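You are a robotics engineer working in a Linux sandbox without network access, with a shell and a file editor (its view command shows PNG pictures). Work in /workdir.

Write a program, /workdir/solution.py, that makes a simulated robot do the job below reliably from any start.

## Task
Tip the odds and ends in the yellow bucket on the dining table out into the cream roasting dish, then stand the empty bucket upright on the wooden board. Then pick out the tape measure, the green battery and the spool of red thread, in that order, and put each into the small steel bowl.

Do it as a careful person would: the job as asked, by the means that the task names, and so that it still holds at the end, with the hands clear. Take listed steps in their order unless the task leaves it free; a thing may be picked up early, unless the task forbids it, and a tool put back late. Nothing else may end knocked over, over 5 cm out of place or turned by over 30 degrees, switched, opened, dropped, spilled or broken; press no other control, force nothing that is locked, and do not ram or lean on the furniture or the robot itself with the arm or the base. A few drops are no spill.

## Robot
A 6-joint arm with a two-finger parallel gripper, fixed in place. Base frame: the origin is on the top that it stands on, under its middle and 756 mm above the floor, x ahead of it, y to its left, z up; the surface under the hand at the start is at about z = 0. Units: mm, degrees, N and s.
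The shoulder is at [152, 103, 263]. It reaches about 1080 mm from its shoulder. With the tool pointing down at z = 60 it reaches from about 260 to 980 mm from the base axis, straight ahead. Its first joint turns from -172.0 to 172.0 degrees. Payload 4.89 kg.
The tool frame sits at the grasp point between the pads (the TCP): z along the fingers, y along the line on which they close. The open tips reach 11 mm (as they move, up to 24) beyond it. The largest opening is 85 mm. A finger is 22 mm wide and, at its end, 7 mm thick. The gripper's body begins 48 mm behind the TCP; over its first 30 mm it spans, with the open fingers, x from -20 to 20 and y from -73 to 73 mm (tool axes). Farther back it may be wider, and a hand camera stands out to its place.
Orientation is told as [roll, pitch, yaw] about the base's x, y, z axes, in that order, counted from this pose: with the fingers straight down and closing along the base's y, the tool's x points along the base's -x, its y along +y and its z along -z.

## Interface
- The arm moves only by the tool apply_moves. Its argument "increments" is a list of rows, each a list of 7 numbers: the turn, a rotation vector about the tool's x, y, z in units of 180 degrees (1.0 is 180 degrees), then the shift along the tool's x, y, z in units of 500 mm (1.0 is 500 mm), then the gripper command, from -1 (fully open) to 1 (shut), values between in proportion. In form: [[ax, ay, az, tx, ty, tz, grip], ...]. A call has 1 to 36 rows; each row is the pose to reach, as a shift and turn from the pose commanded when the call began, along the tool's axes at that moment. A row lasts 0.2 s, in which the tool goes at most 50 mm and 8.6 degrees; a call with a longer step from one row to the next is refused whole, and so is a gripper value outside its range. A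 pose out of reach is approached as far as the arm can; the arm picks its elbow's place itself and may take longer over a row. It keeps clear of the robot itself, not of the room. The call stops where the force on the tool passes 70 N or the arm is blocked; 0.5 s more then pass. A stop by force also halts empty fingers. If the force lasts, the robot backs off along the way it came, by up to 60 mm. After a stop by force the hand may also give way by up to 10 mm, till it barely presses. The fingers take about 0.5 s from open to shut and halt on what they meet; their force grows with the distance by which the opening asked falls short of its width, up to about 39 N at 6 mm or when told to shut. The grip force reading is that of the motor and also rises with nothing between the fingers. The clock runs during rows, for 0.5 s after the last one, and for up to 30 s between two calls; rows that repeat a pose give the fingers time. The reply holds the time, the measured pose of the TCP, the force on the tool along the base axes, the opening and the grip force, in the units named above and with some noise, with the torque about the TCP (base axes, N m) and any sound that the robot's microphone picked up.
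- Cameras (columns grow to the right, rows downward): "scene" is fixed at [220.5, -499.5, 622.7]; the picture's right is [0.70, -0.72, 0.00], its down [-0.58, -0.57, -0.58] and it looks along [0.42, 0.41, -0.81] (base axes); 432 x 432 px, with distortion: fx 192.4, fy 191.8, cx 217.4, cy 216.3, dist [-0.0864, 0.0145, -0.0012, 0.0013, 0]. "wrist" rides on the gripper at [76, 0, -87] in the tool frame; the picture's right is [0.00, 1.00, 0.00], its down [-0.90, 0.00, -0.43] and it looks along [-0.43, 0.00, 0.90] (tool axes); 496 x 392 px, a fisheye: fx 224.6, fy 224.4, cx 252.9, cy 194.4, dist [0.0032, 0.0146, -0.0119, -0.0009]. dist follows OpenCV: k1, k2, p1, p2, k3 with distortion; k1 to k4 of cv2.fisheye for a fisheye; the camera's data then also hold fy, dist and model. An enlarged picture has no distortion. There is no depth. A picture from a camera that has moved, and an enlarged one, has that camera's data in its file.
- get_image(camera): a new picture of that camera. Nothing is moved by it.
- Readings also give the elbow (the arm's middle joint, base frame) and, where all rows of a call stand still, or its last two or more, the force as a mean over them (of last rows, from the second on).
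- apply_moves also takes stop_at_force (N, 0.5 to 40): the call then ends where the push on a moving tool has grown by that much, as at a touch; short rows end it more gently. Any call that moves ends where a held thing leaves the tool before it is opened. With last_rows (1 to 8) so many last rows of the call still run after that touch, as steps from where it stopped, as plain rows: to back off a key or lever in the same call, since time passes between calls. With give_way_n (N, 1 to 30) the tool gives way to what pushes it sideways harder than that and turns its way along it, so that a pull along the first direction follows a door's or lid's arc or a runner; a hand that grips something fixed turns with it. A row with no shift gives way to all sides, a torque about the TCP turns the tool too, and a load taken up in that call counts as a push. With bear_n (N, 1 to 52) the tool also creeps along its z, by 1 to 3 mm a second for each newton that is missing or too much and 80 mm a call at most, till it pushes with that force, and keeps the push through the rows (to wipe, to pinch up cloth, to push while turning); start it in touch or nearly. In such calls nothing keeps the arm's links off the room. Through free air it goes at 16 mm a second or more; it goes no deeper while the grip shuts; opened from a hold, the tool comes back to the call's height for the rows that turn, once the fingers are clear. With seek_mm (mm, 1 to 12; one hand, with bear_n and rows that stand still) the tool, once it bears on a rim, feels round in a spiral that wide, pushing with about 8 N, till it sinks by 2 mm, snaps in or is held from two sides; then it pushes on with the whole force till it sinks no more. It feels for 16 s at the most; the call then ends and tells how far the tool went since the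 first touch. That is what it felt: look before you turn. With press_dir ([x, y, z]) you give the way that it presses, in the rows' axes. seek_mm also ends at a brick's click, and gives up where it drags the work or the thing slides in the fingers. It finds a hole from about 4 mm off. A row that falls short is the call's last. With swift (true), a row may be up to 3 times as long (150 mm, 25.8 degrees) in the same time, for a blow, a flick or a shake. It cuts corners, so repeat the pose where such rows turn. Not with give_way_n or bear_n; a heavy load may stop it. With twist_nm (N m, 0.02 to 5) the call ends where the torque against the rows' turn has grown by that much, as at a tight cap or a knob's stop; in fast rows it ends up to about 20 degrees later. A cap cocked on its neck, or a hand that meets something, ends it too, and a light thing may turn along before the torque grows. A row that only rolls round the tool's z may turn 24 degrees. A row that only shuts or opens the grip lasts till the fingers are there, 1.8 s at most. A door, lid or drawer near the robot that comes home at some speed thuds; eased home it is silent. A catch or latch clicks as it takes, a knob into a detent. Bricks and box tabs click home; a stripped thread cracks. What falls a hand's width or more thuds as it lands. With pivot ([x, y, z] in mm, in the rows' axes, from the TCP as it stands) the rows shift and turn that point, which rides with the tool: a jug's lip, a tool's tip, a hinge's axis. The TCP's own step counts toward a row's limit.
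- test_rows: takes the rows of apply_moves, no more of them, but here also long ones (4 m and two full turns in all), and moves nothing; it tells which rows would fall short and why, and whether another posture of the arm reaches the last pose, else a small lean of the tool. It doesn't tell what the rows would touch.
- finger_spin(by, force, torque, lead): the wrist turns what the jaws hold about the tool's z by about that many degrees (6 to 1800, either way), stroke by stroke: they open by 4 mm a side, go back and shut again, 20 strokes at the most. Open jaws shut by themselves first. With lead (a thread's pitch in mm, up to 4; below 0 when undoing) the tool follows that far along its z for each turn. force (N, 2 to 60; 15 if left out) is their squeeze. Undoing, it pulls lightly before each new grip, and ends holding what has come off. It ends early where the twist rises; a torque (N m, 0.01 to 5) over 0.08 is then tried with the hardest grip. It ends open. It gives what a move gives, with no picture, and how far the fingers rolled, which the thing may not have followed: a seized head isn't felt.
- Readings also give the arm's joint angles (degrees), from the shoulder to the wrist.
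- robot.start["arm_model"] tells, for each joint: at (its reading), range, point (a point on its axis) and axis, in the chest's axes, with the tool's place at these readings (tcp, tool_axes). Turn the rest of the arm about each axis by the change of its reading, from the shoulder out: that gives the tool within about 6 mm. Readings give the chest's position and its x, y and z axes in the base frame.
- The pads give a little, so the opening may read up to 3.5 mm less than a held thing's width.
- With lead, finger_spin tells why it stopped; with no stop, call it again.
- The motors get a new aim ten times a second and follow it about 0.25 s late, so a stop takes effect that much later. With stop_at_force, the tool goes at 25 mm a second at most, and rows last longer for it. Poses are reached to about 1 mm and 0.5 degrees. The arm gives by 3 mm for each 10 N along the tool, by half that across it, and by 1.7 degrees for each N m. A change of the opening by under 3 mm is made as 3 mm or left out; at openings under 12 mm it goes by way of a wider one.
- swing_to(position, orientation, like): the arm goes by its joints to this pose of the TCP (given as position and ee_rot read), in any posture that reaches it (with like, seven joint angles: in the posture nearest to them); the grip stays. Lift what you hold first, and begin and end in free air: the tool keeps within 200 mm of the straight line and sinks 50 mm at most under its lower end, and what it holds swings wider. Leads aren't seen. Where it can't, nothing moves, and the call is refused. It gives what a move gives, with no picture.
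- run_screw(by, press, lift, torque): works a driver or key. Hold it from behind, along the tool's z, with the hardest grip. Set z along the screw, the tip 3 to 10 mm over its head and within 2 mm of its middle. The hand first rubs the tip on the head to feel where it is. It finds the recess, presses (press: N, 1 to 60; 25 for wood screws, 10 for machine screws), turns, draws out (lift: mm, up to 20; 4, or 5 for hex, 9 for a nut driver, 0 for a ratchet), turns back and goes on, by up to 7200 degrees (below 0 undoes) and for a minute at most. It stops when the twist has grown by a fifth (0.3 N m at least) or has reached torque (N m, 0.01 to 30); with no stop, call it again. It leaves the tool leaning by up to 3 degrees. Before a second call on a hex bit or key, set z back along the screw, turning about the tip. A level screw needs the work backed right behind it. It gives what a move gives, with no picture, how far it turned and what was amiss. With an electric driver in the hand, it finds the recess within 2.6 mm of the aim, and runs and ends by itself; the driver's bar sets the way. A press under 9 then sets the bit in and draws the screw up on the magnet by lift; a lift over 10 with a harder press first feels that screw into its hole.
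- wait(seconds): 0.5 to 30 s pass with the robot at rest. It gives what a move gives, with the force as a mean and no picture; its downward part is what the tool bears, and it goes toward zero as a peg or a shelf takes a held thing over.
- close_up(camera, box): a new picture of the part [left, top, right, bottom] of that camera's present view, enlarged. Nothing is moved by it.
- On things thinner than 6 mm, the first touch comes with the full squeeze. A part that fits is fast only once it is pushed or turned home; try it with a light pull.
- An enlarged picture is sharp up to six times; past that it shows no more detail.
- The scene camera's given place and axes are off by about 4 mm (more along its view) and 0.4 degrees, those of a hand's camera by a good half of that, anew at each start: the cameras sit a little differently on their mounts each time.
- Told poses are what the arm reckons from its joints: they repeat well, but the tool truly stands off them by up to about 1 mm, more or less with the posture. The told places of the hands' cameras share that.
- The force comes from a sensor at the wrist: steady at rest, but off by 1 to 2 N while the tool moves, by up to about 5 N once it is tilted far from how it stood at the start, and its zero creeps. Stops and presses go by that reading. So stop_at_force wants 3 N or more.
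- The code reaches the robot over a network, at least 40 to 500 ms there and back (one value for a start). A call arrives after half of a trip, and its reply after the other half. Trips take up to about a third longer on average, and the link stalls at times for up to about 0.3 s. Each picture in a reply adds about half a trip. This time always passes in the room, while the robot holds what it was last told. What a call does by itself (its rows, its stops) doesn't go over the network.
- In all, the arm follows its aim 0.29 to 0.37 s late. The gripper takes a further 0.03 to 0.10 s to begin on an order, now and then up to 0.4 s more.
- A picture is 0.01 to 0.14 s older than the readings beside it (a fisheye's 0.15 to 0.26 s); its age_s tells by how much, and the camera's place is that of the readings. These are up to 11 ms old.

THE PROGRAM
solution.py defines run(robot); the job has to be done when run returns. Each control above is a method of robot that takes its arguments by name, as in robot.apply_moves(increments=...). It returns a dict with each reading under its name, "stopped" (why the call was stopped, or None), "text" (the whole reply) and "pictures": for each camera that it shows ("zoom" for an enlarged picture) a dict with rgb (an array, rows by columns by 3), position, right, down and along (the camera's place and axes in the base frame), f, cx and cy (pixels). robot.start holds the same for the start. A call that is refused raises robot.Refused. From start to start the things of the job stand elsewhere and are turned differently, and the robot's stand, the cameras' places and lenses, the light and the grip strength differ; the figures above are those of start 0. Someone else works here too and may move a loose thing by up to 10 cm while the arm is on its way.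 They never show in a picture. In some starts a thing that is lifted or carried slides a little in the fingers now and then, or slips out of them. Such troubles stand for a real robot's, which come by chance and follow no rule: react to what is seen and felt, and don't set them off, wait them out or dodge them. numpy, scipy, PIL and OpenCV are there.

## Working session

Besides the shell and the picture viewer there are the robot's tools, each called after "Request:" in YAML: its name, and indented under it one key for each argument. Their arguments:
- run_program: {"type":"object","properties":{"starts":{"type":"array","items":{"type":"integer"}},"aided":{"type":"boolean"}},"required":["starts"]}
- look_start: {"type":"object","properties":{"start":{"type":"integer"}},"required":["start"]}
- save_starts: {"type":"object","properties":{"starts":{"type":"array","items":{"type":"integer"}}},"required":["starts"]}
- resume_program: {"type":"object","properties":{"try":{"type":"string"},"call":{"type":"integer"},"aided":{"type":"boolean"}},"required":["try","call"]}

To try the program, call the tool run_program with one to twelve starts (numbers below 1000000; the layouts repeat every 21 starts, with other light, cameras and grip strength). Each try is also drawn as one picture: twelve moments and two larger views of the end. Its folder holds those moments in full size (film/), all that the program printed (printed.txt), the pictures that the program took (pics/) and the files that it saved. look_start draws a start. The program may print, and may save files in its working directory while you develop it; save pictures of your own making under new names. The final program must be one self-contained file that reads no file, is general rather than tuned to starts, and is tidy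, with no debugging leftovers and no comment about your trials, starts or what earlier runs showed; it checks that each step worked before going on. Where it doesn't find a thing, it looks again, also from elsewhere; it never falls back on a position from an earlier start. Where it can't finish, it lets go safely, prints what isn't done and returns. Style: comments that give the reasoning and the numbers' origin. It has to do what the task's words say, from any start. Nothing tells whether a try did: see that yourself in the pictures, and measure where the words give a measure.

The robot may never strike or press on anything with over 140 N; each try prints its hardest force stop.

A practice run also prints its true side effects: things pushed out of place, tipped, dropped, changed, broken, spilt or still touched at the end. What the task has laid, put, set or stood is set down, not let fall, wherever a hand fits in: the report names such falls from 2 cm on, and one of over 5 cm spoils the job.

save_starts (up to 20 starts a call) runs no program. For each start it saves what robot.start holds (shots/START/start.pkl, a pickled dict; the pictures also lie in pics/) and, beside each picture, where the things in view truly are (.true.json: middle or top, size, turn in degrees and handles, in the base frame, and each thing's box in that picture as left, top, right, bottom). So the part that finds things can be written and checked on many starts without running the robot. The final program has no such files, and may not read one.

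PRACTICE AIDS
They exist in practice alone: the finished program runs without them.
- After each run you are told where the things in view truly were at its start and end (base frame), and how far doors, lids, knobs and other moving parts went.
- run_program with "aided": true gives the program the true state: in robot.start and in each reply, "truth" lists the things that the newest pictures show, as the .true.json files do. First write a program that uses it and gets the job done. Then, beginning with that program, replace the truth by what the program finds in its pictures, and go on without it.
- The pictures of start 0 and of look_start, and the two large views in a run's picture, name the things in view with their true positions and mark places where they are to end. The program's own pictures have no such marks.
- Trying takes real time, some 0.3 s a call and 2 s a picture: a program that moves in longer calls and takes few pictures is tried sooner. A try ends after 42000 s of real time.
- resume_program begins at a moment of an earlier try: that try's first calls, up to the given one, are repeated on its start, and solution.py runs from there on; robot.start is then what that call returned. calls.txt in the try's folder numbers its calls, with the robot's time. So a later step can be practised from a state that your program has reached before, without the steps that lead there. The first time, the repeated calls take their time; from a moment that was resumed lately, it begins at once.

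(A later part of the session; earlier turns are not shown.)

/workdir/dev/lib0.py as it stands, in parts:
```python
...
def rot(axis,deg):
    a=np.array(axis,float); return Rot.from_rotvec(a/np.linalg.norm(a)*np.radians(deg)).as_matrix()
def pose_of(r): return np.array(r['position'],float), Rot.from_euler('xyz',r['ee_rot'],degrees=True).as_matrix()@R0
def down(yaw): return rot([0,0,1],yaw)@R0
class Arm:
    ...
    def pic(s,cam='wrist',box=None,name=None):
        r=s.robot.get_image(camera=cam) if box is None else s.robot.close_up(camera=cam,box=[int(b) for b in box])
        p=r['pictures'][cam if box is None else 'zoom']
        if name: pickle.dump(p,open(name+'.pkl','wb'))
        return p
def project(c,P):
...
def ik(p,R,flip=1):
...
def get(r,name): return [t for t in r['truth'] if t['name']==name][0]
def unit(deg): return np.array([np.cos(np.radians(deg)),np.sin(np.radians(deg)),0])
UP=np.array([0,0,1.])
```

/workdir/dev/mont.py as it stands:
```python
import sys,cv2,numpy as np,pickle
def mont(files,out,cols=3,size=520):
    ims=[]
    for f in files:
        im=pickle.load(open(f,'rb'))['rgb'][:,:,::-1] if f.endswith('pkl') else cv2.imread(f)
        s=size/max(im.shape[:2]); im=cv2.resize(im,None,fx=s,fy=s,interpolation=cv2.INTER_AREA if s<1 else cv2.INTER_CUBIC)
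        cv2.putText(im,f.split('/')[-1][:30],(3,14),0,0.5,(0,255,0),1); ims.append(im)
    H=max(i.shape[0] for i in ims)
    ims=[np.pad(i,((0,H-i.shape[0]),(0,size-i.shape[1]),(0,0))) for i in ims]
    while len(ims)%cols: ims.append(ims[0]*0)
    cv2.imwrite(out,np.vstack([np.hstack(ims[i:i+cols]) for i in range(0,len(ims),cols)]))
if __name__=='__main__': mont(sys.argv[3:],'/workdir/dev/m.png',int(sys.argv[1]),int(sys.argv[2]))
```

Request:
run_program:
  starts: [0,21,42,84]
  aided: true

```text
start 0: the program ran to its end; ended at 64 s after 30 calls; force stops 0; side effects: bucket is still touched; bucket/bail is still touched; picture: runs/006_start0/film.png
truly, at the start (base frame, mm): bucket middle [304.0, -332.0, 133.0], turned -45.0 degrees; roasting dish middle [642.0, -495.0, 30.0], turned 29.0 degrees; bread board middle [523.0, -71.0, 8.0], turned 45.0 degrees; tape measure middle [332.0, -304.0, 37.0], turned -45.0 degrees; prep bowl middle [893.0, -133.0, 30.0], turned 13.0 degrees; battery middle [255.0, -325.0, 11.0], turned -45.0 degrees; spool of thread middle [304.0, -389.0, 24.0], turned -45.0 degrees; bucket handle middle [210.0, -426.0, 238.0], turned to 93.0 degrees (shut 93.0, open -93.0); table candle middle [297.0, 127.0, 185.0], turned -45.0 degrees
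truly, at the end (base frame, mm): bucket middle [598.0, -412.0, 246.0], turned 29.0 degrees; roasting dish middle [642.0, -495.0, 30.0], turned 29.0 degrees; bread board middle [523.0, -71.0, 8.0], turned 45.0 degrees; tape measure middle [568.0, -358.0, 140.0], turned 29.0 degrees; battery middle [539.0, -393.0, 116.0], turned 31.0 degrees; spool of thread middle [618.0, -343.0, 129.0], turned 81.0 degrees; bucket handle middle [653.0, -513.0, 370.0], turned to 93.0 degrees (shut 93.0, open -93.0)
truly, parts that move: bucket handle turns from 93 (shut) to -93 (open) degrees: 93 at the start, 86.1 to 93 on the way, 93 at the end
 [93.0] q4 93.6 cmd err [-0. -0.  0.]
74 [[-51.0, 50.0, 26.0, 69.0, 89.0, -80.0], [-50.0, 39.0, 44.0, 115.0, 96.0, -81.0], [-48.0, 37.0, 81.0, 191.0, 102.0, -86.0], [-44.0, 53.0, 101.0, 268.0, 106.0, -97.0]]
over p [655.7, -518.9, 379.1] elev 7 Fz -6.8 Tx 0.94 gap 28.8 gf 38.3 | tilt 7 c_tool [  0. 112. 146.] h [93.0] q4 68.7 cmd err [ 1. -0.  0.]
th30 p [694.1, -587.9, 485.5] elev 23 Fz -8.5 Tx 0.40 gap 27.6 gf 38.4 | tilt 31 c_tool [  1. 125. 137.] h [91.9] q4 97.6 cmd err [ 1. -0.  0.]
th50 p [700.7, -601.0, 501.4] elev 43 Fz -9.9 Tx 0.08 gap 27.2 gf 38.3 | tilt 50 c_tool [  0. 126. 135.] h [91.8] q4 132.3 cmd err [ 0. -0.  0.]
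th70 p [697.1, -593.7, 469.0] elev 63 Fz -9.2 Tx -0.40 gap 27.6 gf 38.9 | tilt 66 c_tool [  1. 134. 127.] h [91.1] q4 170.9 cmd err [ 0.  0. -1.]
th80 p [692.4, -585.3, 436.8] elev 73 Fz -8.6 Tx -0.54 gap 29.1 gf 38.8 | tilt 70 c_tool [  1. 145. 114.] h [90.0] q4 191.3 cmd err [ 0.  0. -0.]
       [('tape', [752.0, -697.0, 157.0]), ('batt', [728.0, -749.0, 165.0]), ('spoo', [804.0, -687.0, 161.0])]
th90 p [669.7, -544.1, 394.9] elev 83 Fz -8.8 Tx -0.63 gap 30.8 gf 38.6 | tilt 75 c_tool [  1. 153. 102.] h [89.1] q4 214.5 cmd err [ 1. -0.  0.]
       [('tape', [740.0, -678.0, 128.0]), ('batt', [716.0, -729.0, 139.0]), ('spoo', [791.0, -668.0, 133.0])]
th100 p [645.7, -502.3, 382.8] elev 93 Fz -8.7 Tx -0.73 gap 32.8 gf 39.0 | tilt 81 c_tool [  1. 161.  90.] h [88.1] q4 233.8 cmd err [-0. -0. -1.]
       [('tape', [730.0, -658.0, 132.0]), ('batt', [705.0, -708.0, 146.0]), ('spoo', [780.0, -647.0, 138.0])]
th110 p [623.4, -460.7, 373.0] elev 103 Fz -7.9 Tx -0.94 gap 34.4 gf 38.9 | tilt 86 c_tool [  2. 166.  78.] h [87.1] q4 250.9 cmd err [ 0.  0. -1.]
       [('tape', [719.0, -636.0, 140.0]), ('batt', [697.0, -683.0, 156.0]), ('spoo', [769.0, -624.0, 148.0])]
th120 p [602.0, -422.6, 356.3] elev 113 Fz -7.5 Tx -1.12 gap 36.0 gf 39.1 | tilt 92 c_tool [  1. 172.  66.] h [86.1] q4 267.6 cmd err [ 1. -1.  0.]
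       [('tape', [707.0, -619.0, 146.0]), ('batt', [685.0, -664.0, 165.0]), ('spoo', [757.0, -607.0, 155.0])]
th90 p [669.4, -543.8, 395.5] elev 84 Fz -8.9 Tx -0.58 gap 31.2 gf 38.9 | tilt 75 c_tool [  1. 155. 101.] h [89.1] q4 215.4 cmd err [0. 0. 1.]
th50 p [701.2, -601.1, 501.8] elev 43 Fz -9.6 Tx -0.02 gap 27.2 gf 38.7 | tilt 51 c_tool [  1. 126. 135.] h [92.1] q4 132.7 cmd err [ 1. -0.  1.]
th0 p [657.6, -520.8, 380.2] elev 7 Fz -6.3 Tx 1.00 gap 29.1 gf 38.3 | tilt 9 c_tool [ -1. 108. 150.] h [93.0] q4 68.6 cmd err [ 3. -2.  1.]

start 21: the program ran to its end; ended at 64 s after 30 calls; force stops 0; side effects: bucket is still touched; bucket/bail is still touched; picture: runs/006_start21/film.png
truly, at the start (base frame, mm): bucket middle [304.0, -332.0, 133.0], turned -45.0 degrees; roasting dish middle [642.0, -495.0, 30.0], turned 29.0 degrees; bread board middle [523.0, -71.0, 8.0], turned 45.0 degrees; tape measure middle [332.0, -304.0, 37.0], turned -45.0 degrees; prep bowl middle [893.0, -133.0, 30.0], turned 13.0 degrees; battery middle [255.0, -325.0, 11.0], turned -45.0 degrees; spool of thread middle [304.0, -389.0, 24.0], turned -45.0 degrees; table candle middle [297.0, 127.0, 185.0], turned -45.0 degrees; table candle middle [509.0, 340.0, 185.0], turned -45.0 degrees
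truly, at the end (base frame, mm): bucket middle [595.0, -411.0, 245.0], turned 29.0 degrees; roasting dish middle [642.0, -495.0, 30.0], turned 29.0 degrees; bread board middle [523.0, -71.0, 8.0], turned 45.0 degrees; prep bowl middle [893.0, -133.0, 30.0], turned 13.0 degrees; bucket handle middle [652.0, -513.0, 380.0], turned to 87.0 degrees (shut 93.0, open -93.0)
truly, parts that move: bucket handle turns from 93 (shut) to -93 (open) degrees: 93 at the start, 85.6 to 93 on the way, 87 at the end
 h [92.2] q4 96.7 cmd err [-1. -1.  0.]
74 [[-51.0, 48.0, 32.0, 73.0, 89.0, -80.0], [-50.0, 40.0, 43.0, 116.0, 96.0, -81.0], [-49.0, 40.0, 78.0, 190.0, 102.0, -86.0], [-44.0, 53.0, 98.0, 265.0, 105.0, -97.0]]
over p [653.5, -517.5, 358.1] elev 7 Fz -7.1 Tx 0.88 gap 30.4 gf 31.3 | tilt 9 c_tool [  0. 106. 128.] h [92.1] q4 73.8 cmd err [-0. -1. -1.]
th30 p [696.9, -595.1, 465.6] elev 23 Fz -6.8 Tx 0.23 gap 28.8 gf 31.9 | tilt 37 c_tool [  0. 110. 126.] h [90.8] q4 100.4 cmd err [-0. -1. -1.]
th50 p [707.8, -613.3, 484.9] elev 43 Fz -6.4 Tx -0.22 gap 23.6 gf 30.4 | tilt 52 c_tool [  1. 117. 119.] h [85.9] q4 132.7 cmd err [ 1. -1. -1.]
th70 p [705.1, -610.4, 459.0] elev 63 Fz -5.6 Tx -0.84 gap 23.6 gf 29.9 | tilt 71 c_tool [  1. 120. 116.] h [85.6] q4 170.6 cmd err [-0. -1. -1.]
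th80 p [701.5, -603.1, 429.5] elev 73 Fz -5.1 Tx -1.12 gap 23.6 gf 29.7 | tilt 81 c_tool [  0. 121. 115.] h [85.6] q4 190.3 cmd err [-0. -1. -2.]
       [('tape', [775.0, -738.0, 185.0]), ('batt', [738.0, -793.0, 193.0]), ('spoo', [825.0, -727.0, 192.0])]
th90 p [678.0, -562.5, 390.7] elev 83 Fz -5.3 Tx -1.26 gap 24.0 gf 29.5 | tilt 90 c_tool [  1. 121. 116.] h [85.6] q4 213.2 cmd err [-1. -1. -2.]
       [('tape', [770.0, -732.0, 176.0]), ('batt', [732.0, -786.0, 189.0]), ('spoo', [819.0, -721.0, 185.0])]
th100 p [655.4, -520.5, 384.3] elev 94 Fz -2.6 Tx -0.74 gap 24.0 gf 29.8 | tilt 101 c_tool [  1. 120. 116.] h [85.6] q4 232.7 cmd err [-0. -1. -0.]
       [('tape', [619.0, -439.0, 21.0]), ('batt', [600.0, -492.0, 37.0]), ('spoo', [638.0, -354.0, 35.0])]
th110 p [632.8, -479.1, 376.5] elev 103 Fz -2.9 Tx -0.79 gap 24.0 gf 29.9 | tilt 111 c_tool [  1. 120. 117.] h [85.6] q4 248.9 cmd err [ 0. -1. -2.]
       [('tape', [619.0, -439.0, 21.0]), ('batt', [574.0, -460.0, 12.0]), ('spoo', [651.0, -364.0, 20.0])]
th120 p [610.5, -439.1, 362.4] elev 113 Fz -2.4 Tx -0.85 gap 24.0 gf 29.5 | tilt 120 c_tool [  1. 120. 116.] h [85.6] q4 264.9 cmd err [ 0. -1. -1.]
       [('tape', [619.0, -439.0, 21.0]), ('batt', [574.0, -460.0, 12.0]), ('spoo', [651.0, -364.0, 20.0])]
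th90 p [678.6, -562.5, 391.2] elev 83 Fz -3.1 Tx -0.57 gap 24.0 gf 29.7 | tilt 91 c_tool [  0. 121. 116.] h [85.6] q4 213.7 cmd err [-0. -1. -1.]
th50 p [707.9, -613.9, 485.2] elev 43 Fz -3.8 Tx -0.17 gap 23.6 gf 29.8 | tilt 51 c_tool [  1. 120. 116.] h [85.7] q4 133.8 cmd err [ 1. -1. -1.]
th0 p [653.5, -517.3, 358.1] elev 7 Fz -4.1 Tx 0.46 gap 23.6 gf 30.0 | tilt 7 c_tool [  0. 106. 126.] h [87.0] q4 74.1 cmd err [-0. -1. -1.]

start 42: the program ran to its end; ended at 66 s after 30 calls; force stops 0; side effects: bucket is still touched; picture: runs/006_start42/film.png
truly, at the start (base frame, mm): bucket middle [304.0, -332.0, 133.0], turned -45.0 degrees; roasting dish middle [642.0, -495.0, 30.0], turned 29.0 degrees; bread board middle [523.0, -71.0, 8.0], turned 45.0 degrees; tape measure middle [332.0, -304.0, 37.0], turned -45.0 degrees; prep bowl middle [893.0, -133.0, 30.0], turned 13.0 degrees; battery middle [255.0, -325.0, 11.0], turned -45.0 degrees; spool of thread middle [304.0, -389.0, 24.0], turned -45.0 degrees; table candle middle [297.0, 127.0, 185.0], turned -45.0 degrees; table candle middle [509.0, 340.0, 185.0], turned -45.0 degrees; orange middle [733.0, 103.0, 34.0]; orange middle [717.0, 167.0, 35.0]; candlestick middle [297.0, 127.0, 65.0], turned -45.0 degrees; fruit bowl middle [764.0, 128.0, 31.0], turned -45.0 degrees; orange middle [805.0, 77.0, 38.0]; candlestick middle [509.0, 340.0, 65.0], turned -45.0 degrees; orange middle [806.0, 186.0, 37.0]
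truly, at the end (base frame, mm): bucket middle [598.0, -416.0, 246.0], turned -151.0 degrees; roasting dish middle [642.0, -495.0, 30.0], turned 29.0 degrees; bread board middle [523.0, -71.0, 8.0], turned 45.0 degrees; tape measure middle [686.0, -515.0, 21.0], turned 152.0 degrees; prep bowl middle [893.0, -133.0, 30.0], turned 13.0 degrees
truly, parts that move: bucket handle turns from 93 (shut) to -93 (open) degrees: 93 at the start, 67.6 to 93 on the way, 93 at the end
] q4 99.5 cmd err [0. 1. 0.]
-106 [[-51.0, 49.0, 29.0, 70.0, 89.0, 100.0], [-50.0, 38.0, 46.0, 116.0, 96.0, 99.0], [-48.0, 38.0, 82.0, 192.0, 102.0, 94.0], [-44.0, 53.0, 100.0, 268.0, 106.0, 83.0]]
over p [652.5, -513.7, 379.2] elev 7 Fz -7.1 Tx -0.76 gap 7.6 gf 36.4 | tilt 9 c_tool [ -1. -95. 148.] h [93.0] q4 70.2 cmd err [ 0. -0.  0.]
th30 p [690.3, -582.6, 482.0] elev 23 Fz -6.0 Tx -0.40 gap 7.6 gf 37.0 | tilt 38 c_tool [  0. -96. 147.] h [93.0] q4 99.6 cmd err [-1.  1. -0.]
th50 p [698.4, -597.6, 496.6] elev 43 Fz -6.6 Tx -0.05 gap 7.9 gf 37.3 | tilt 51 c_tool [  -1. -115.  134.] h [93.0] q4 133.4 cmd err [-0. -0.  0.]
th70 p [696.0, -592.5, 464.4] elev 63 Fz -6.3 Tx 0.57 gap 7.9 gf 36.4 | tilt 70 c_tool [  -0. -117.  133.] h [93.0] q4 171.3 cmd err [ 0. -0.  0.]
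th80 p [691.2, -584.5, 431.6] elev 73 Fz -6.2 Tx 0.84 gap 7.9 gf 37.0 | tilt 80 c_tool [  -1. -117.  132.] h [93.0] q4 191.8 cmd err [-0.  0.  0.]
       [('tape', [770.0, -742.0, 209.0]), ('batt', [819.0, -740.0, 178.0]), ('spoo', [769.0, -739.0, 178.0])]
th90 p [669.4, -544.4, 388.1] elev 84 Fz -6.8 Tx 0.58 gap 7.9 gf 36.4 | tilt 91 c_tool [  -1. -116.  133.] h [92.8] q4 216.1 cmd err [ 0. -0. -1.]
       [('tape', [674.0, -548.0, 148.0]), ('batt', [743.0, -705.0, 158.0]), ('spoo', [719.0, -612.0, 153.0])]
th100 p [646.8, -503.1, 377.9] elev 93 Fz -3.8 Tx 0.76 gap 7.9 gf 36.8 | tilt 101 c_tool [  -1. -116.  133.] h [87.1] q4 234.0 cmd err [ 0. -0.  0.]
       [('tape', [686.0, -515.0, 21.0]), ('batt', [732.0, -683.0, 176.0]), ('spoo', [618.0, -424.0, 20.0])]
th110 p [623.9, -463.1, 368.1] elev 103 Fz -4.0 Tx 0.76 gap 7.9 gf 36.9 | tilt 111 c_tool [  -1. -116.  133.] h [77.3] q4 251.3 cmd err [-0. -0. -0.]
       [('tape', [686.0, -515.0, 21.0]), ('batt', [596.0, -437.0, 12.0]), ('spoo', [618.0, -424.0, 20.0])]
th120 p [602.5, -425.0, 350.8] elev 113 Fz -4.2 Tx 0.83 gap 7.9 gf 36.5 | tilt 121 c_tool [  -0. -116.  133.] h [67.7] q4 267.8 cmd err [-0. -0. -0.]
       [('tape', [686.0, -515.0, 21.0]), ('batt', [596.0, -437.0, 12.0]), ('spoo', [618.0, -424.0, 20.0])]
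th90 p [669.2, -544.2, 389.3] elev 84 Fz -3.8 Tx 0.51 gap 7.9 gf 36.7 | tilt 91 c_tool [  -0. -116.  134.] h [82.1] q4 215.9 cmd err [ 0. -0.  0.]
th50 p [698.8, -597.6, 497.8] elev 43 Fz -3.7 Tx -0.19 gap 7.9 gf 36.9 | tilt 52 c_tool [   0. -114.  135.] h [93.0] q4 133.9 cmd err [ 0. -0.  1.]
th0 p [652.9, -515.0, 380.2] elev 7 Fz -3.7 Tx -0.49 gap 7.6 gf 37.1 | tilt 9 c_tool [  0. -96. 148.] h [93.0] q4 70.0 cmd err [ 1. -2.  1.]

start 84: the program ran to its end; ended at 68 s after 30 calls; force stops 0; side effects: bucket is still touched; picture: runs/006_start84/film.png
truly, at the start (base frame, mm): bucket middle [304.0, -332.0, 133.0], turned -45.0 degrees; roasting dish middle [642.0, -495.0, 30.0], turned 29.0 degrees; bread board middle [523.0, -71.0, 8.0], turned 45.0 degrees; tape measure middle [332.0, -304.0, 37.0], turned -45.0 degrees; prep bowl middle [893.0, -134.0, 30.0], turned 13.0 degrees; battery middle [255.0, -325.0, 11.0], turned -45.0 degrees; spool of thread middle [304.0, -389.0, 24.0], turned -45.0 degrees; bucket handle middle [210.0, -426.0, 238.0], turned to 93.0 degrees (shut 93.0, open -93.0)
truly, at the end (base frame, mm): bucket middle [594.0, -405.0, 247.0], turned -122.0 degrees; roasting dish middle [642.0, -495.0, 30.0], turned 29.0 degrees; bread board middle [523.0, -71.0, 8.0], turned 45.0 degrees; tape measure middle [599.0, -442.0, 21.0], turned 168.0 degrees; prep bowl middle [893.0, -134.0, 30.0], turned 13.0 degrees; battery middle [731.0, -516.0, 12.0], turned 76.0 degrees; bucket handle middle [477.0, -327.0, 342.0], turned to 93.0 degrees (shut 93.0, open -93.0)
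truly, parts that move: bucket handle turns from 93 (shut) to -93 (open) degrees: 93 at the start, 64.9 to 93 on the way, 93 at the end
cmd err [0. 1. 0.]
-76 [[-51.0, 47.0, 34.0, 74.0, 89.0, 100.0], [-50.0, 39.0, 46.0, 117.0, 96.0, 99.0], [-49.0, 40.0, 79.0, 191.0, 102.0, 94.0], [-44.0, 53.0, 98.0, 265.0, 105.0, 83.0]]
over p [650.8, -511.8, 361.0] elev 7 Fz -6.3 Tx -0.84 gap 15.9 gf 28.8 | tilt 1 c_tool [  -1. -119.  117.] h [93.0] q4 73.9 cmd err [-0. -1.  0.]
th30 p [693.1, -589.2, 465.8] elev 23 Fz -7.8 Tx -0.74 gap 15.9 gf 28.7 | tilt 31 c_tool [   1. -119.  117.] h [93.0] q4 101.1 cmd err [-1.  0.  0.]
th50 p [704.4, -608.6, 483.0] elev 43 Fz -7.5 Tx -0.19 gap 15.7 gf 28.9 | tilt 50 c_tool [   1. -120.  117.] h [93.0] q4 134.1 cmd err [-0. -0. -0.]
th70 p [703.1, -606.7, 455.6] elev 63 Fz -8.0 Tx 0.45 gap 8.9 gf 27.2 | tilt 71 c_tool [   1. -115.  121.] h [93.0] q4 171.6 cmd err [-1. -1. -0.]
th80 p [699.0, -600.3, 425.7] elev 73 Fz -8.0 Tx 0.65 gap 8.9 gf 27.3 | tilt 80 c_tool [   1. -115.  121.] h [93.0] q4 190.9 cmd err [-1. -1. -0.]
       [('tape', [765.0, -747.0, 196.0]), ('batt', [829.0, -742.0, 181.0]), ('spoo', [735.0, -791.0, 207.0])]
th90 p [677.3, -559.9, 386.9] elev 83 Fz -7.9 Tx 0.91 gap 8.9 gf 27.8 | tilt 90 c_tool [   1. -116.  120.] h [93.0] q4 213.8 cmd err [-1. -0.  0.]
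       [('tape', [762.0, -739.0, 188.0]), ('batt', [827.0, -736.0, 178.0]), ('spoo', [730.0, -781.0, 203.0])]
th100 p [654.7, -519.6, 379.7] elev 94 Fz -5.3 Tx 0.38 gap 8.9 gf 27.6 | tilt 101 c_tool [   1. -116.  121.] h [86.3] q4 232.9 cmd err [-0. -1.  1.]
       [('tape', [599.0, -442.0, 21.0]), ('batt', [731.0, -516.0, 12.0]), ('spoo', [603.0, -424.0, 52.0])]
th110 p [632.4, -478.0, 373.2] elev 103 Fz -5.5 Tx 0.41 gap 8.9 gf 27.9 | tilt 111 c_tool [   1. -116.  121.] h [75.1] q4 249.1 cmd err [-0.  0.  1.]
       [('tape', [599.0, -442.0, 21.0]), ('batt', [731.0, -516.0, 12.0]), ('spoo', [603.0, -424.0, 52.0])]
th120 p [610.4, -439.5, 358.9] elev 113 Fz -5.4 Tx 0.45 gap 8.9 gf 27.6 | tilt 121 c_tool [   1. -116.  121.] h [64.9] q4 265.3 cmd err [-1. -0.  1.]
       [('tape', [599.0, -442.0, 21.0]), ('batt', [731.0, -516.0, 12.0]), ('spoo', [603.0, -424.0, 52.0])]
th90 p [677.8, -560.3, 386.1] elev 83 Fz -5.1 Tx 0.27 gap 8.9 gf 27.4 | tilt 91 c_tool [   1. -115.  121.] h [82.2] q4 214.1 cmd err [-0. -1. -0.]
th50 p [704.7, -608.4, 483.3] elev 43 Fz -4.7 Tx -0.28 gap 8.4 gf 27.5 | tilt 52 c_tool [   2. -115.  121.] h [93.0] q4 134.8 cmd err [-0. -0.  0.]
th0 p [650.8, -512.1, 361.2] elev 7 Fz -3.2 Tx -0.58 gap 8.4 gf 28.9 | tilt 5 c_tool [   2. -107.  128.] h [93.0] q4 74.4 cmd err [-0. -1.  0.]
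```

```bash
cd /workdir; ls runs
```

```text
003_start0
004_start0
006_start0
006_start21
006_start42
006_start84
```

View /workdir/runs/006_start21/film.png

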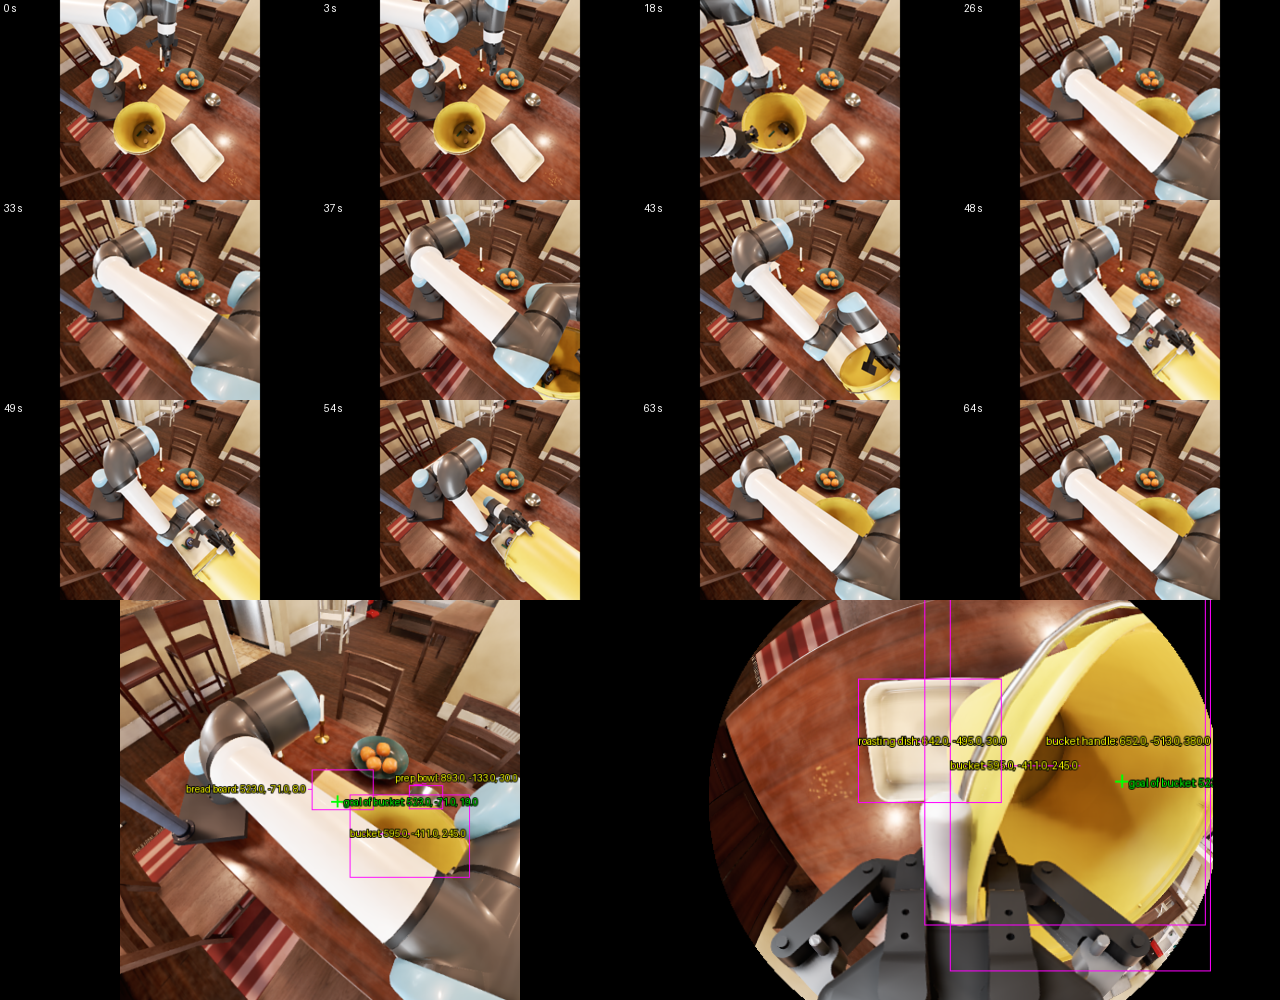

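```bash
cd /workdir
head -3 runs/006_start21/printed.txt; python3 dev/mont.py 4 440 runs/006_start21/{w_lift,w50,w80,w100,s80,s100,s120,send}.pkl
```

```text
/workdir/runs/006_start21
KEY (0, 36)
[-90.83717085   2.13627956 120.21010856 117.31270532  85.12936011
```

View /workdir/dev/m.png

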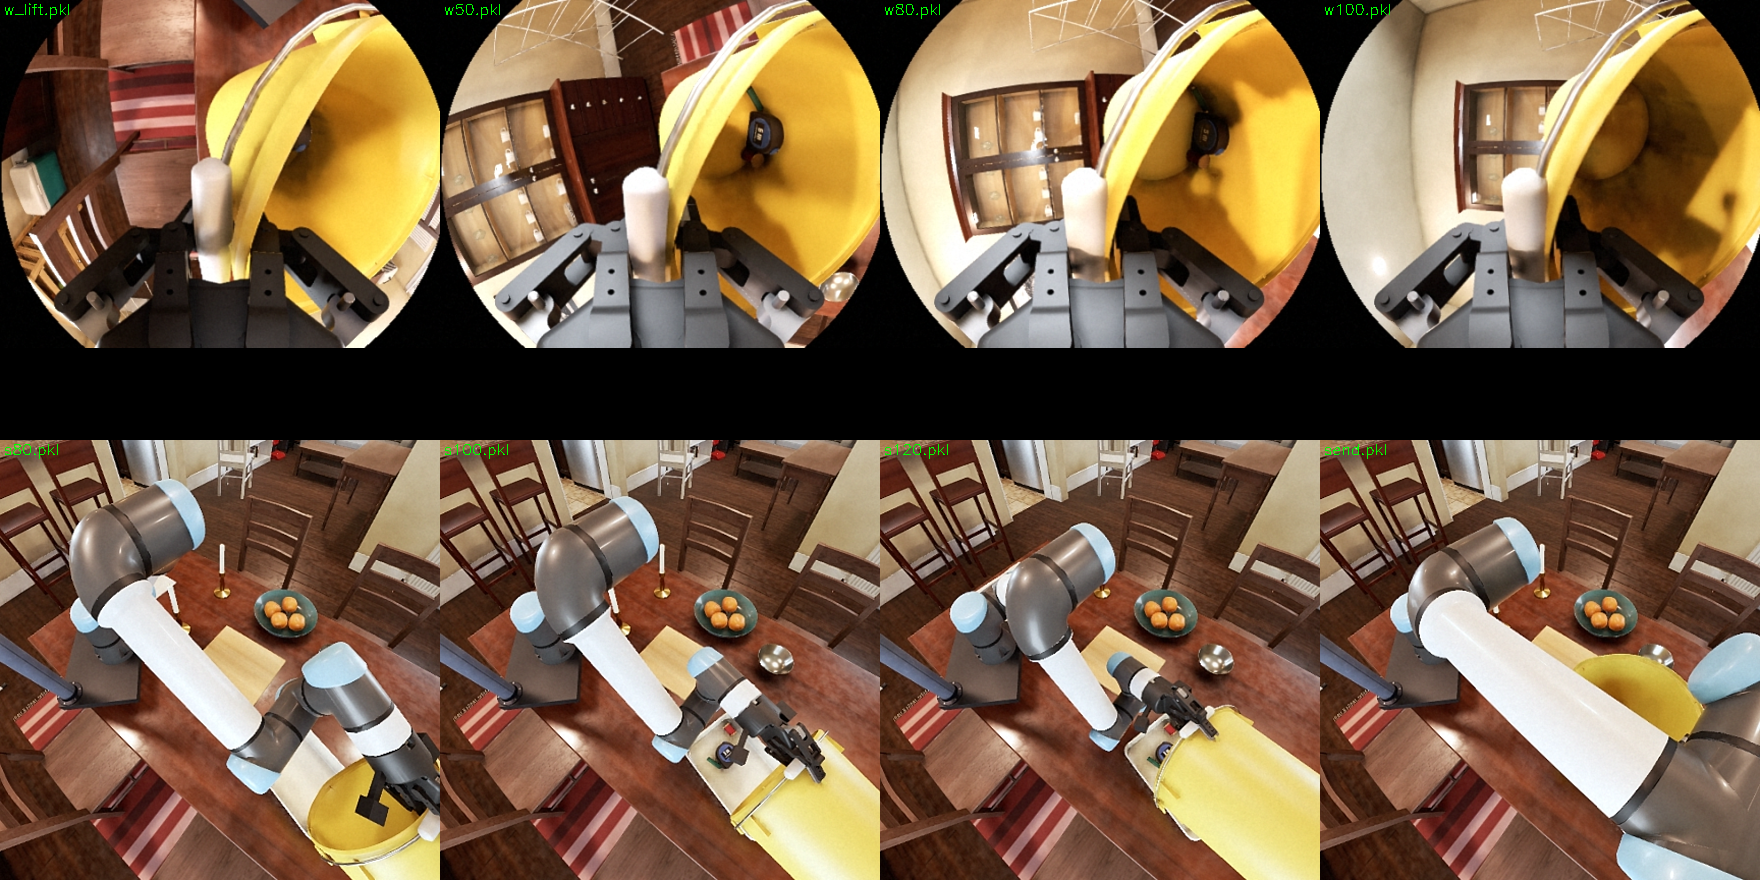

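```bash
cd /workdir; cat >> dev/lib0.py <<'E'
CAM=np.array([76,0,-87.]); CAMAX=np.array([-0.4314,0,0.9021])
def look(a,target,yaw,pitch,dist,**kw):
    "camera axis through target; pitch 0 = straight down, + = tilted toward heading yaw"
    R=down(yaw)@rot([0,1,0],25.56-pitch)
    p=np.array(target)-dist*(R@CAMAX)-R@CAM
    return p,R
E
cat > dev/exp4.py <<'E'
def run(robot):
    a=Arm(robot)
    def go(p,R):
        a.p,a.R=pose_of(a.r); a.go(p,R,hold=2)
    go([500,-150,480],down(-20))
    for i,yaw in enumerate((-65,-20,25)):
        go(*look(a,unit(yaw)*560+[60,0,0],yaw,0,650)); a.pic(name=f'sur{i}')
    go([600,-100,560],down(-20)@rot([0,1,0],-95)); a.pic(name='up')
    b=np.array([893,-133,30.])
    go([600,-150,400],down(0))
    go(*look(a,b,-10,0,260)); p=a.pic(name='b0'); a.pic(box=[173,114,333,274],name='b0z')
    go([600,-200,330],down(0))
    p,R=look(a,b,15,68,330); print(p,ik(p,R)); go(p,R); a.pic(name='b1'); a.pic(box=[193,134,313,254],name='b1z')
    d=np.array([642,-495,30.])
    go([650,-350,350],down(-30))
    go(*look(a,d,-61,0,380)); a.pic(name='d0'); a.pic(box=[133,74,373,314],name='d0z')
    go([650,-250,400],down(-70))
    p,R=look(a,d,-61,62,400); print(p,ik(p,R))
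E
cat dev/lib0.py dev/exp4.py > solution.py; python3 - <<'E'
exec(open('/workdir/dev/lib0.py').read())
for p,R in [look(0,[893,-133,30.],15,68,330),look(0,unit(-65)*560+[60,0,0],-65,0,650),look(0,[893,-133,30.],-10,0,260),([600,-100,560],down(-20)@rot([0,1,0],-95))]:
    print(np.round(p),np.round(p-242*R[:,2]),np.round(ik(p,R)))
E
```

```text
[ 708. -182.  141.] [ 551. -225.  319.] [-39.  35. 116. 179.  57. -45.]
[ 310. -536.  539.] [ 354. -630.  757.] [-76.  36.  24.  35.  95. -10.]AttributeError: 'NoneType' object has no attribute 'rint'

The above exception was the direct cause of the following exception:

Traceback (most recent call last):
  File "<stdin>", line 3, in <module>
TypeError: loop of ufunc does not support argument 0 of type NoneType which has no callable rint method
```

```bash
cd /workdir; sed -i 's/look(a,b,-10,0,260)/look(a,b,-10,25,260)/; s/look(a,d,-61,0,380)/look(a,d,-61,12,380)/' dev/exp4.py; cat dev/lib0.py dev/exp4.py > solution.py;  python3 - <<'E'
exec(open('/workdir/dev/lib0.py').read())
for p,R in [look(0,[893,-133,30.],-10,25,260),look(0,[642,-495,30.],-61,12,380),([600,-100,560],down(-20)@rot([0,1,0],-95))]:
    print(np.round(p),np.round(p-242*R[:,2]),ik(p,R))
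E
```

```text
[ 859. -127.  178.] [ 861. -127.  420.] [-18.54258208  49.97602997  57.15604536 106.57828773  90.08318357
  -8.54218007]
[ 630. -473.  299.] [ 657. -522.  535.] [-50.90022132  43.56091876  48.3880454   78.59150465  87.64355074
   9.82380798]
[ 600 -100  560] [373. -18. 539.] [-28.46967365  -1.3994021  130.75433291 224.4097782   81.56279147
   0.74356324]
```

Request:
run_program:
  starts: [0]

```text
start 0: the program ran to its end; ended at 38 s after 22 calls; force stops 0; side effects: none; picture: runs/007_start0/film.png
truly, at the start (base frame, mm): bucket middle [304.0, -332.0, 133.0], turned -45.0 degrees; roasting dish middle [642.0, -495.0, 30.0], turned 29.0 degrees; bread board middle [523.0, -71.0, 8.0], turned 45.0 degrees; tape measure middle [332.0, -304.0, 37.0], turned -45.0 degrees; prep bowl middle [893.0, -133.0, 30.0], turned 13.0 degrees; battery middle [255.0, -325.0, 11.0], turned -45.0 degrees; spool of thread middle [304.0, -389.0, 24.0], turned -45.0 degrees; bucket handle middle [210.0, -426.0, 238.0], turned to 93.0 degrees (shut 93.0, open -93.0); table candle middle [297.0, 127.0, 185.0], turned -45.0 degrees
truly, at the end (base frame, mm): bucket middle [299.0, -335.0, 133.0], turned -45.0 degrees; roasting dish middle [642.0, -495.0, 30.0], turned 29.0 degrees; bread board middle [523.0, -71.0, 8.0], turned 45.0 degrees; tape measure middle [331.0, -304.0, 37.0], turned -46.0 degrees; prep bowl middle [893.0, -133.0, 30.0], turned 13.0 degrees; battery middle [253.0, -326.0, 11.0], turned -45.0 degrees; spool of thread middle [302.0, -390.0, 24.0], turned -45.0 degrees
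truly, parts that move: bucket handle turns from 93 (shut) to -93 (open) degrees: 93 at the start, 93 to 93 on the way, 93 at the end
[ 708.35989744 -182.47416637  140.70589271] [-38.98906151  34.58404089 115.84919583 178.69641795  56.91632152
 -45.43612518]
STOP t: 29.9
position: [693.7, -187.2, 171.8]
ee_rot: [0.6, -35.9, 12.6]
wrist_force: [0.7, -1.9, -0.7]
wrist_torque: [0.24, 0.05, 0.11]
finger_gap: 85.2
grip_force: 0.1
joint angles: [-38.3, 27.7, 0.0, 115.1, 166.8, 62.5, -45.2]
elbow: [219.1, -117.1, 638.8]
joints allow a turn about the tool's z of: [220.0, -130.0]
the forearm leant on something, up to 32 N
chest position: [0.1, 0.1, 262.9]
chest axes: [[1.0, 0.0, 0.0001], [0.0, 1.0, -0.0001], [-0.0001, 0.0001, 1.0]]
stops so far: 1
stopped in row 8: the arm was blocked (forearm on something outside); the commanded pose is now the measured one
[ 525.48270406 -284.79723381  192.94384319] [-40.20471865  17.08407688 132.60836113 184.30752193 102.1739825
  16.98881403]
```

```bash
cd /workdir; python3 dev/mont.py 3 600 runs/007_start0/{sur0,sur1,sur2,up,b0z,b1z,d0z,b1}.pkl
```

```text
(no output)
```

View /workdir/dev/m.png

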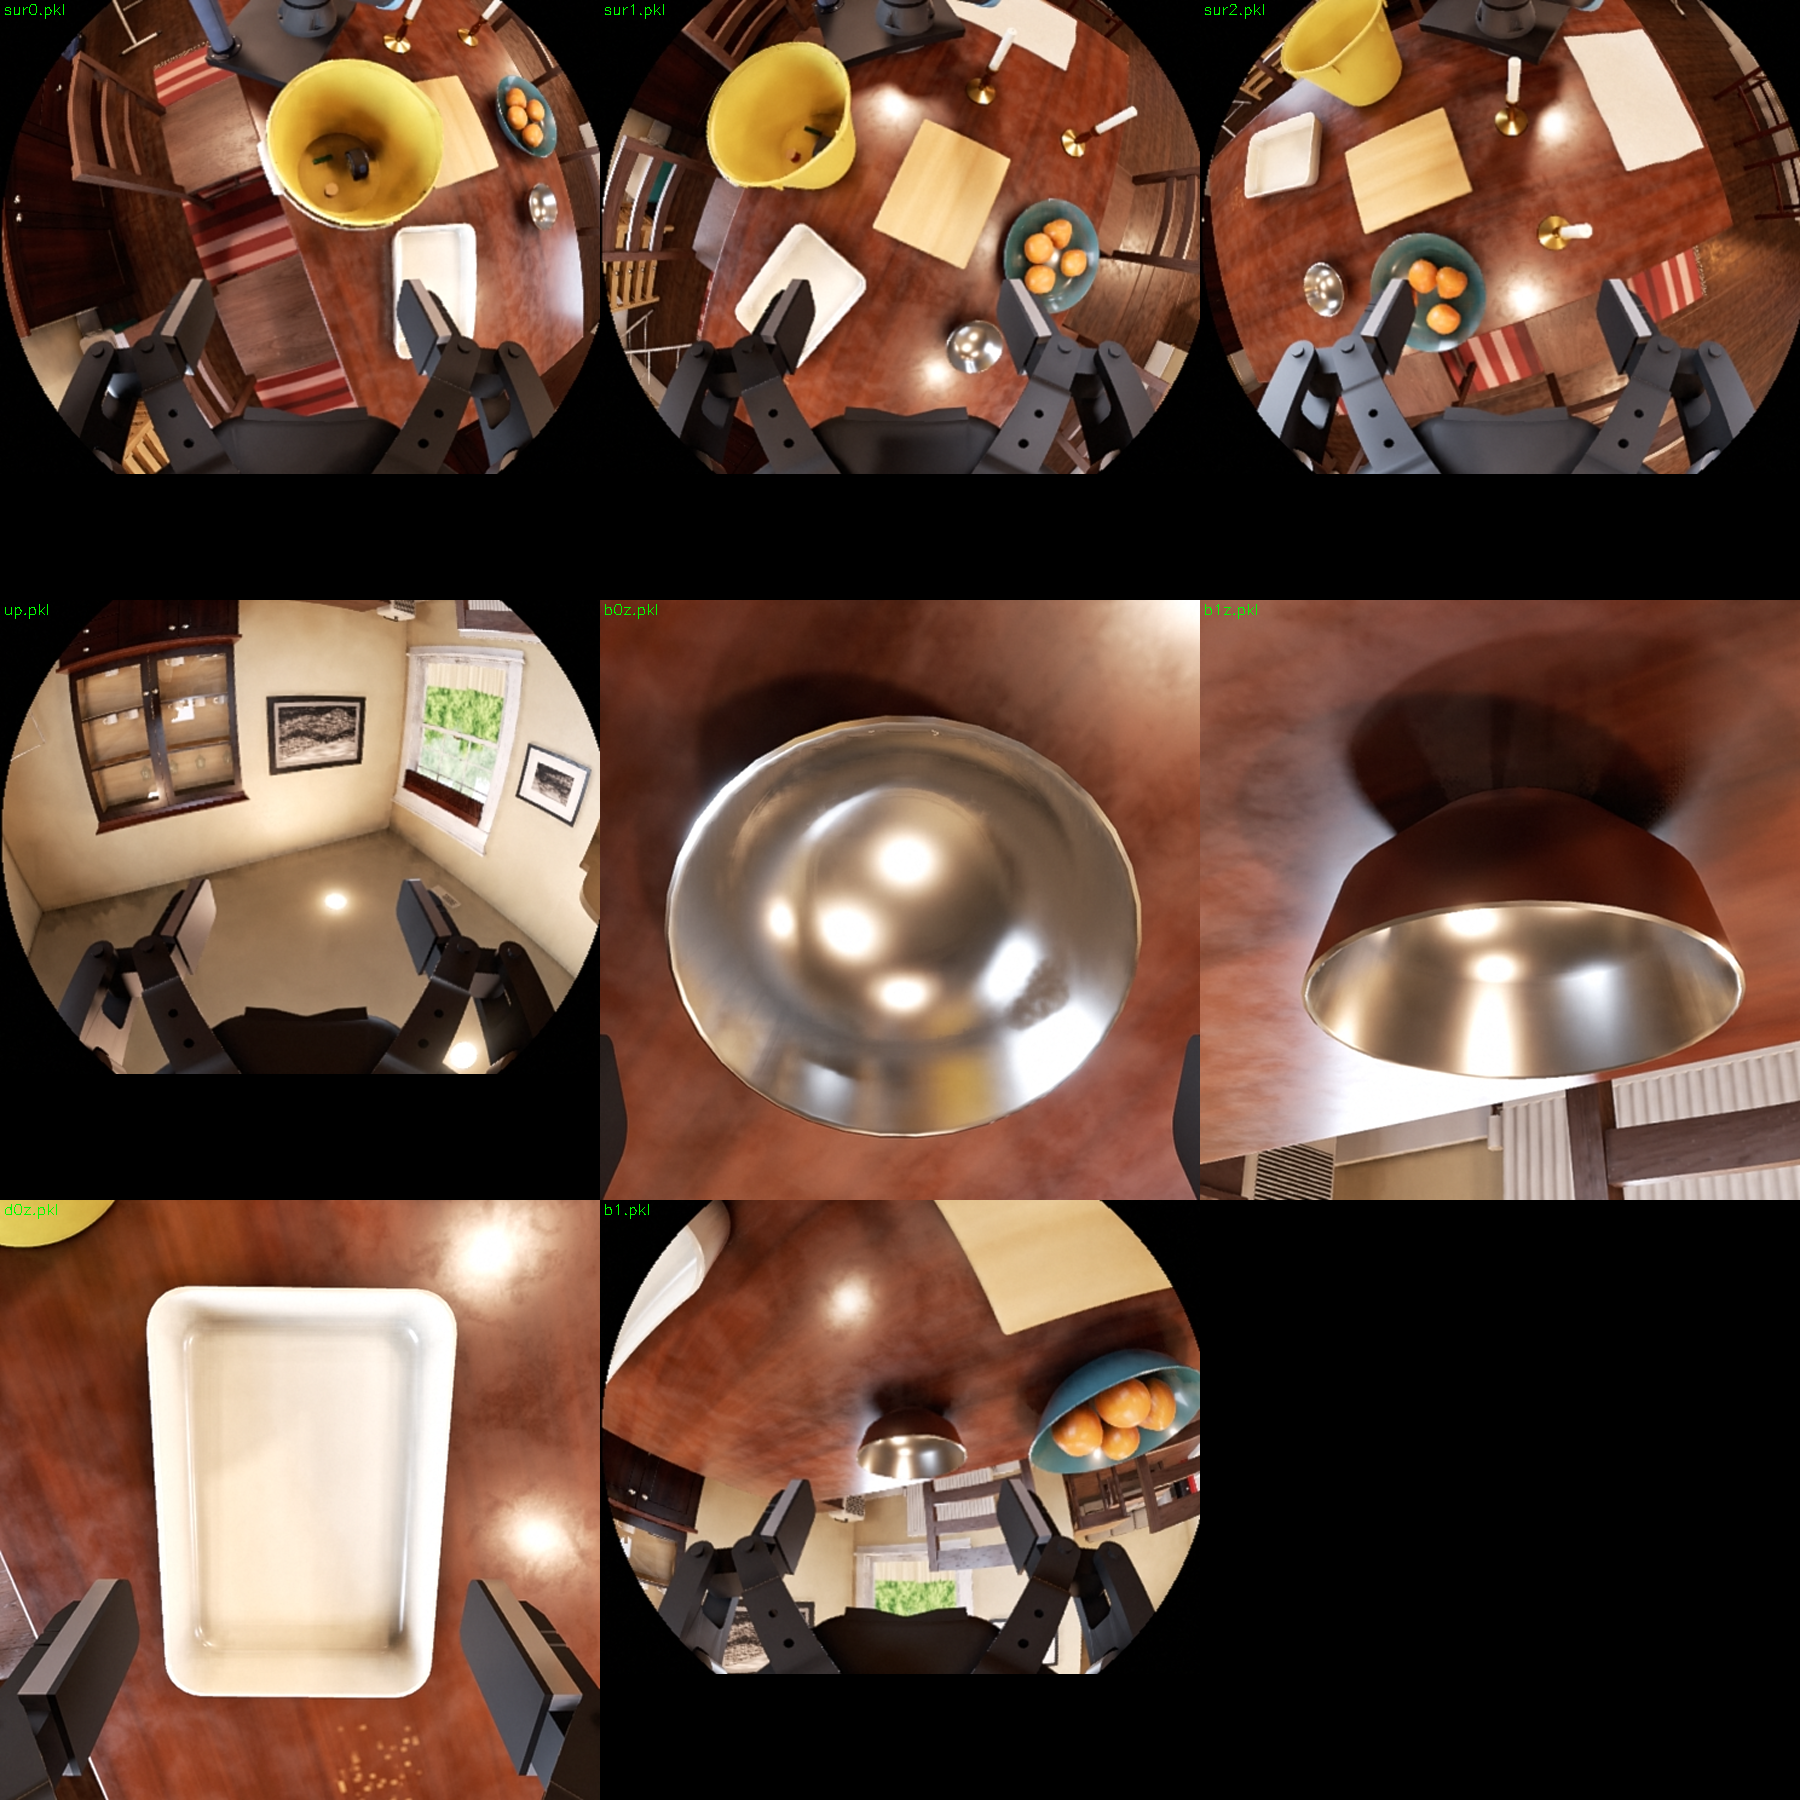

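```bash
cd /workdir; cat >> dev/lib0.py <<'E'
def rays(c,uv):
    uv=np.atleast_2d(np.array(uv,float)); a=(uv[:,0]-c['cx'])/c['f']; b=(uv[:,1]-c['cy'])/c.get('fy',c['f'])
    k=c.get('dist'); m=c.get('model'); z=np.ones_like(a)
    if m=='fisheye':
        td=np.hypot(a,b)+1e-9; t=td.copy()
        for _ in range(8): t=td/(1+k[0]*t**2+k[1]*t**4+k[2]*t**6+k[3]*t**8)
        a,b,z=a/td*np.sin(t),b/td*np.sin(t),np.cos(t)
    elif m:
        a0,b0=a,b
        for _ in range(10):
            r2=a*a+b*b; g=1+k[0]*r2+k[1]*r2**2+k[4]*r2**3
            a,b=(a0-2*k[2]*a*b-k[3]*(r2+2*a*a))/g,(b0-k[2]*(r2+2*b*b)-2*k[3]*a*b)/g
    d=np.outer(a,c['right'])+np.outer(b,c['down'])+np.outer(z,c['along'])
    return d/np.linalg.norm(d,axis=1)[:,None]
def onplane(c,uv,z):
    d=rays(c,uv); return c['position']+d*((z-c['position'][2])/d[:,2])[:,None]
def tri(obs):
    A=np.zeros((3,3)); b=np.zeros(3)
    for c,uv in obs:
        d=rays(c,uv)[0]; M=np.eye(3)-np.outer(d,d); A+=M; b+=M@c['position']
    return np.linalg.solve(A,b)
def L(f): return pickle.load(open(f,'rb'))
E
cat > dev/t.py <<'E'
exec(open('/workdir/dev/lib0.py').read())
D='runs/007_start0/'
def draw(c,curves,s=1.6):
    im=cv2.resize(c['rgb'][:,:,::-1],None,fx=s,fy=s,interpolation=cv2.INTER_CUBIC)
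    for P in curves:
        for u,v in (project(c,P)+.5)*s-.5: cv2.circle(im,(int(round(u)),int(round(v))),1,(0,255,0),-1)
    return im
t=np.radians(np.arange(0,360,6))
circ=lambda c,r,z: np.c_[c[0]+r*np.cos(t),c[1]+r*np.sin(t),t*0+z]
ims=[draw(L(D+'b1z.pkl'),[circ((893,-133),r,z) for r,z in [(70,61),(57,25),(25,0)]])]
def rrect(c,yaw,a,b,r,z):
    P=[]
    for k,(sx,sy) in enumerate([(1,1),(-1,1),(-1,-1),(1,-1)]):
        for an in np.radians(np.arange(0,91,15)+90*k): P.append([sx*(a-r)+r*np.cos(an),sy*(b-r)+r*np.sin(an),z])
    P=np.array(P); Q=np.vstack([np.linspace(P[i],P[(i+1)%len(P)],max(2,int(np.linalg.norm(P[i]-P[(i+1)%len(P)])/12))) for i in range(len(P))])
    return Q@rot(UP,yaw).T+[c[0],c[1],0]
ims.append(draw(L(D+'d0z.pkl'),[rrect((642,-495),29,110,160,30,60),rrect((642,-495),29,92,142,14,5)]))
ims.append(draw(L('runs/004_start0/sidez.pkl'),[circ((304,-332),r,z) for r,z in [(137,265),(129,245),(93,0)]]))
ims.append(draw(L('runs/003_start0/topz.pkl'),[circ((304,-332),r,z) for r,z in [(135,265),(100,4)]]))
cv2.imwrite('dev/m.png',np.vstack([np.hstack(ims[:2]),np.hstack(ims[2:])]))
s0,s1=L(D+'sur0.pkl'),L(D+'sur1.pkl'); k=496/600
print('chair',tri([(s0,[78*k,175*k]),(s1,[(625-600)*k,140*k])]))
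print('chair top if z=200',onplane(s0,[[78*k,175*k],[80*k,55*k]],200))
print('table edge',onplane(s0,[[283*k,195*k],[355*k,410*k]],0))
print('plate',onplane(s0,[[207*k,62*k],[268*k,95*k],[366*k,32*k],[228*k,50*k]],90), tri([(s0,[366*k,32*k]),(s1,[364*k,30*k])]))
E
python3 dev/t.py
```

```text
chair [ 252.8908313  -529.14283895  491.05912846]
chair top if z=200 [[-221.83134797 -602.21376592  200.        ]
 [-486.45573331 -320.75499773  200.        ]]
table edge [[ 204.30044777 -442.85813179    0.        ]
 [ 629.97113737 -893.83206853    0.        ]]
plate [[-115.90986578 -217.85432623   90.        ]
 [  81.50833894 -254.63312042   90.        ]
 [ 212.27312521   37.49641798   90.        ]
 [ -82.17968251 -166.73019156   90.        ]] [193.32036593  79.08836433 105.00155758]
```

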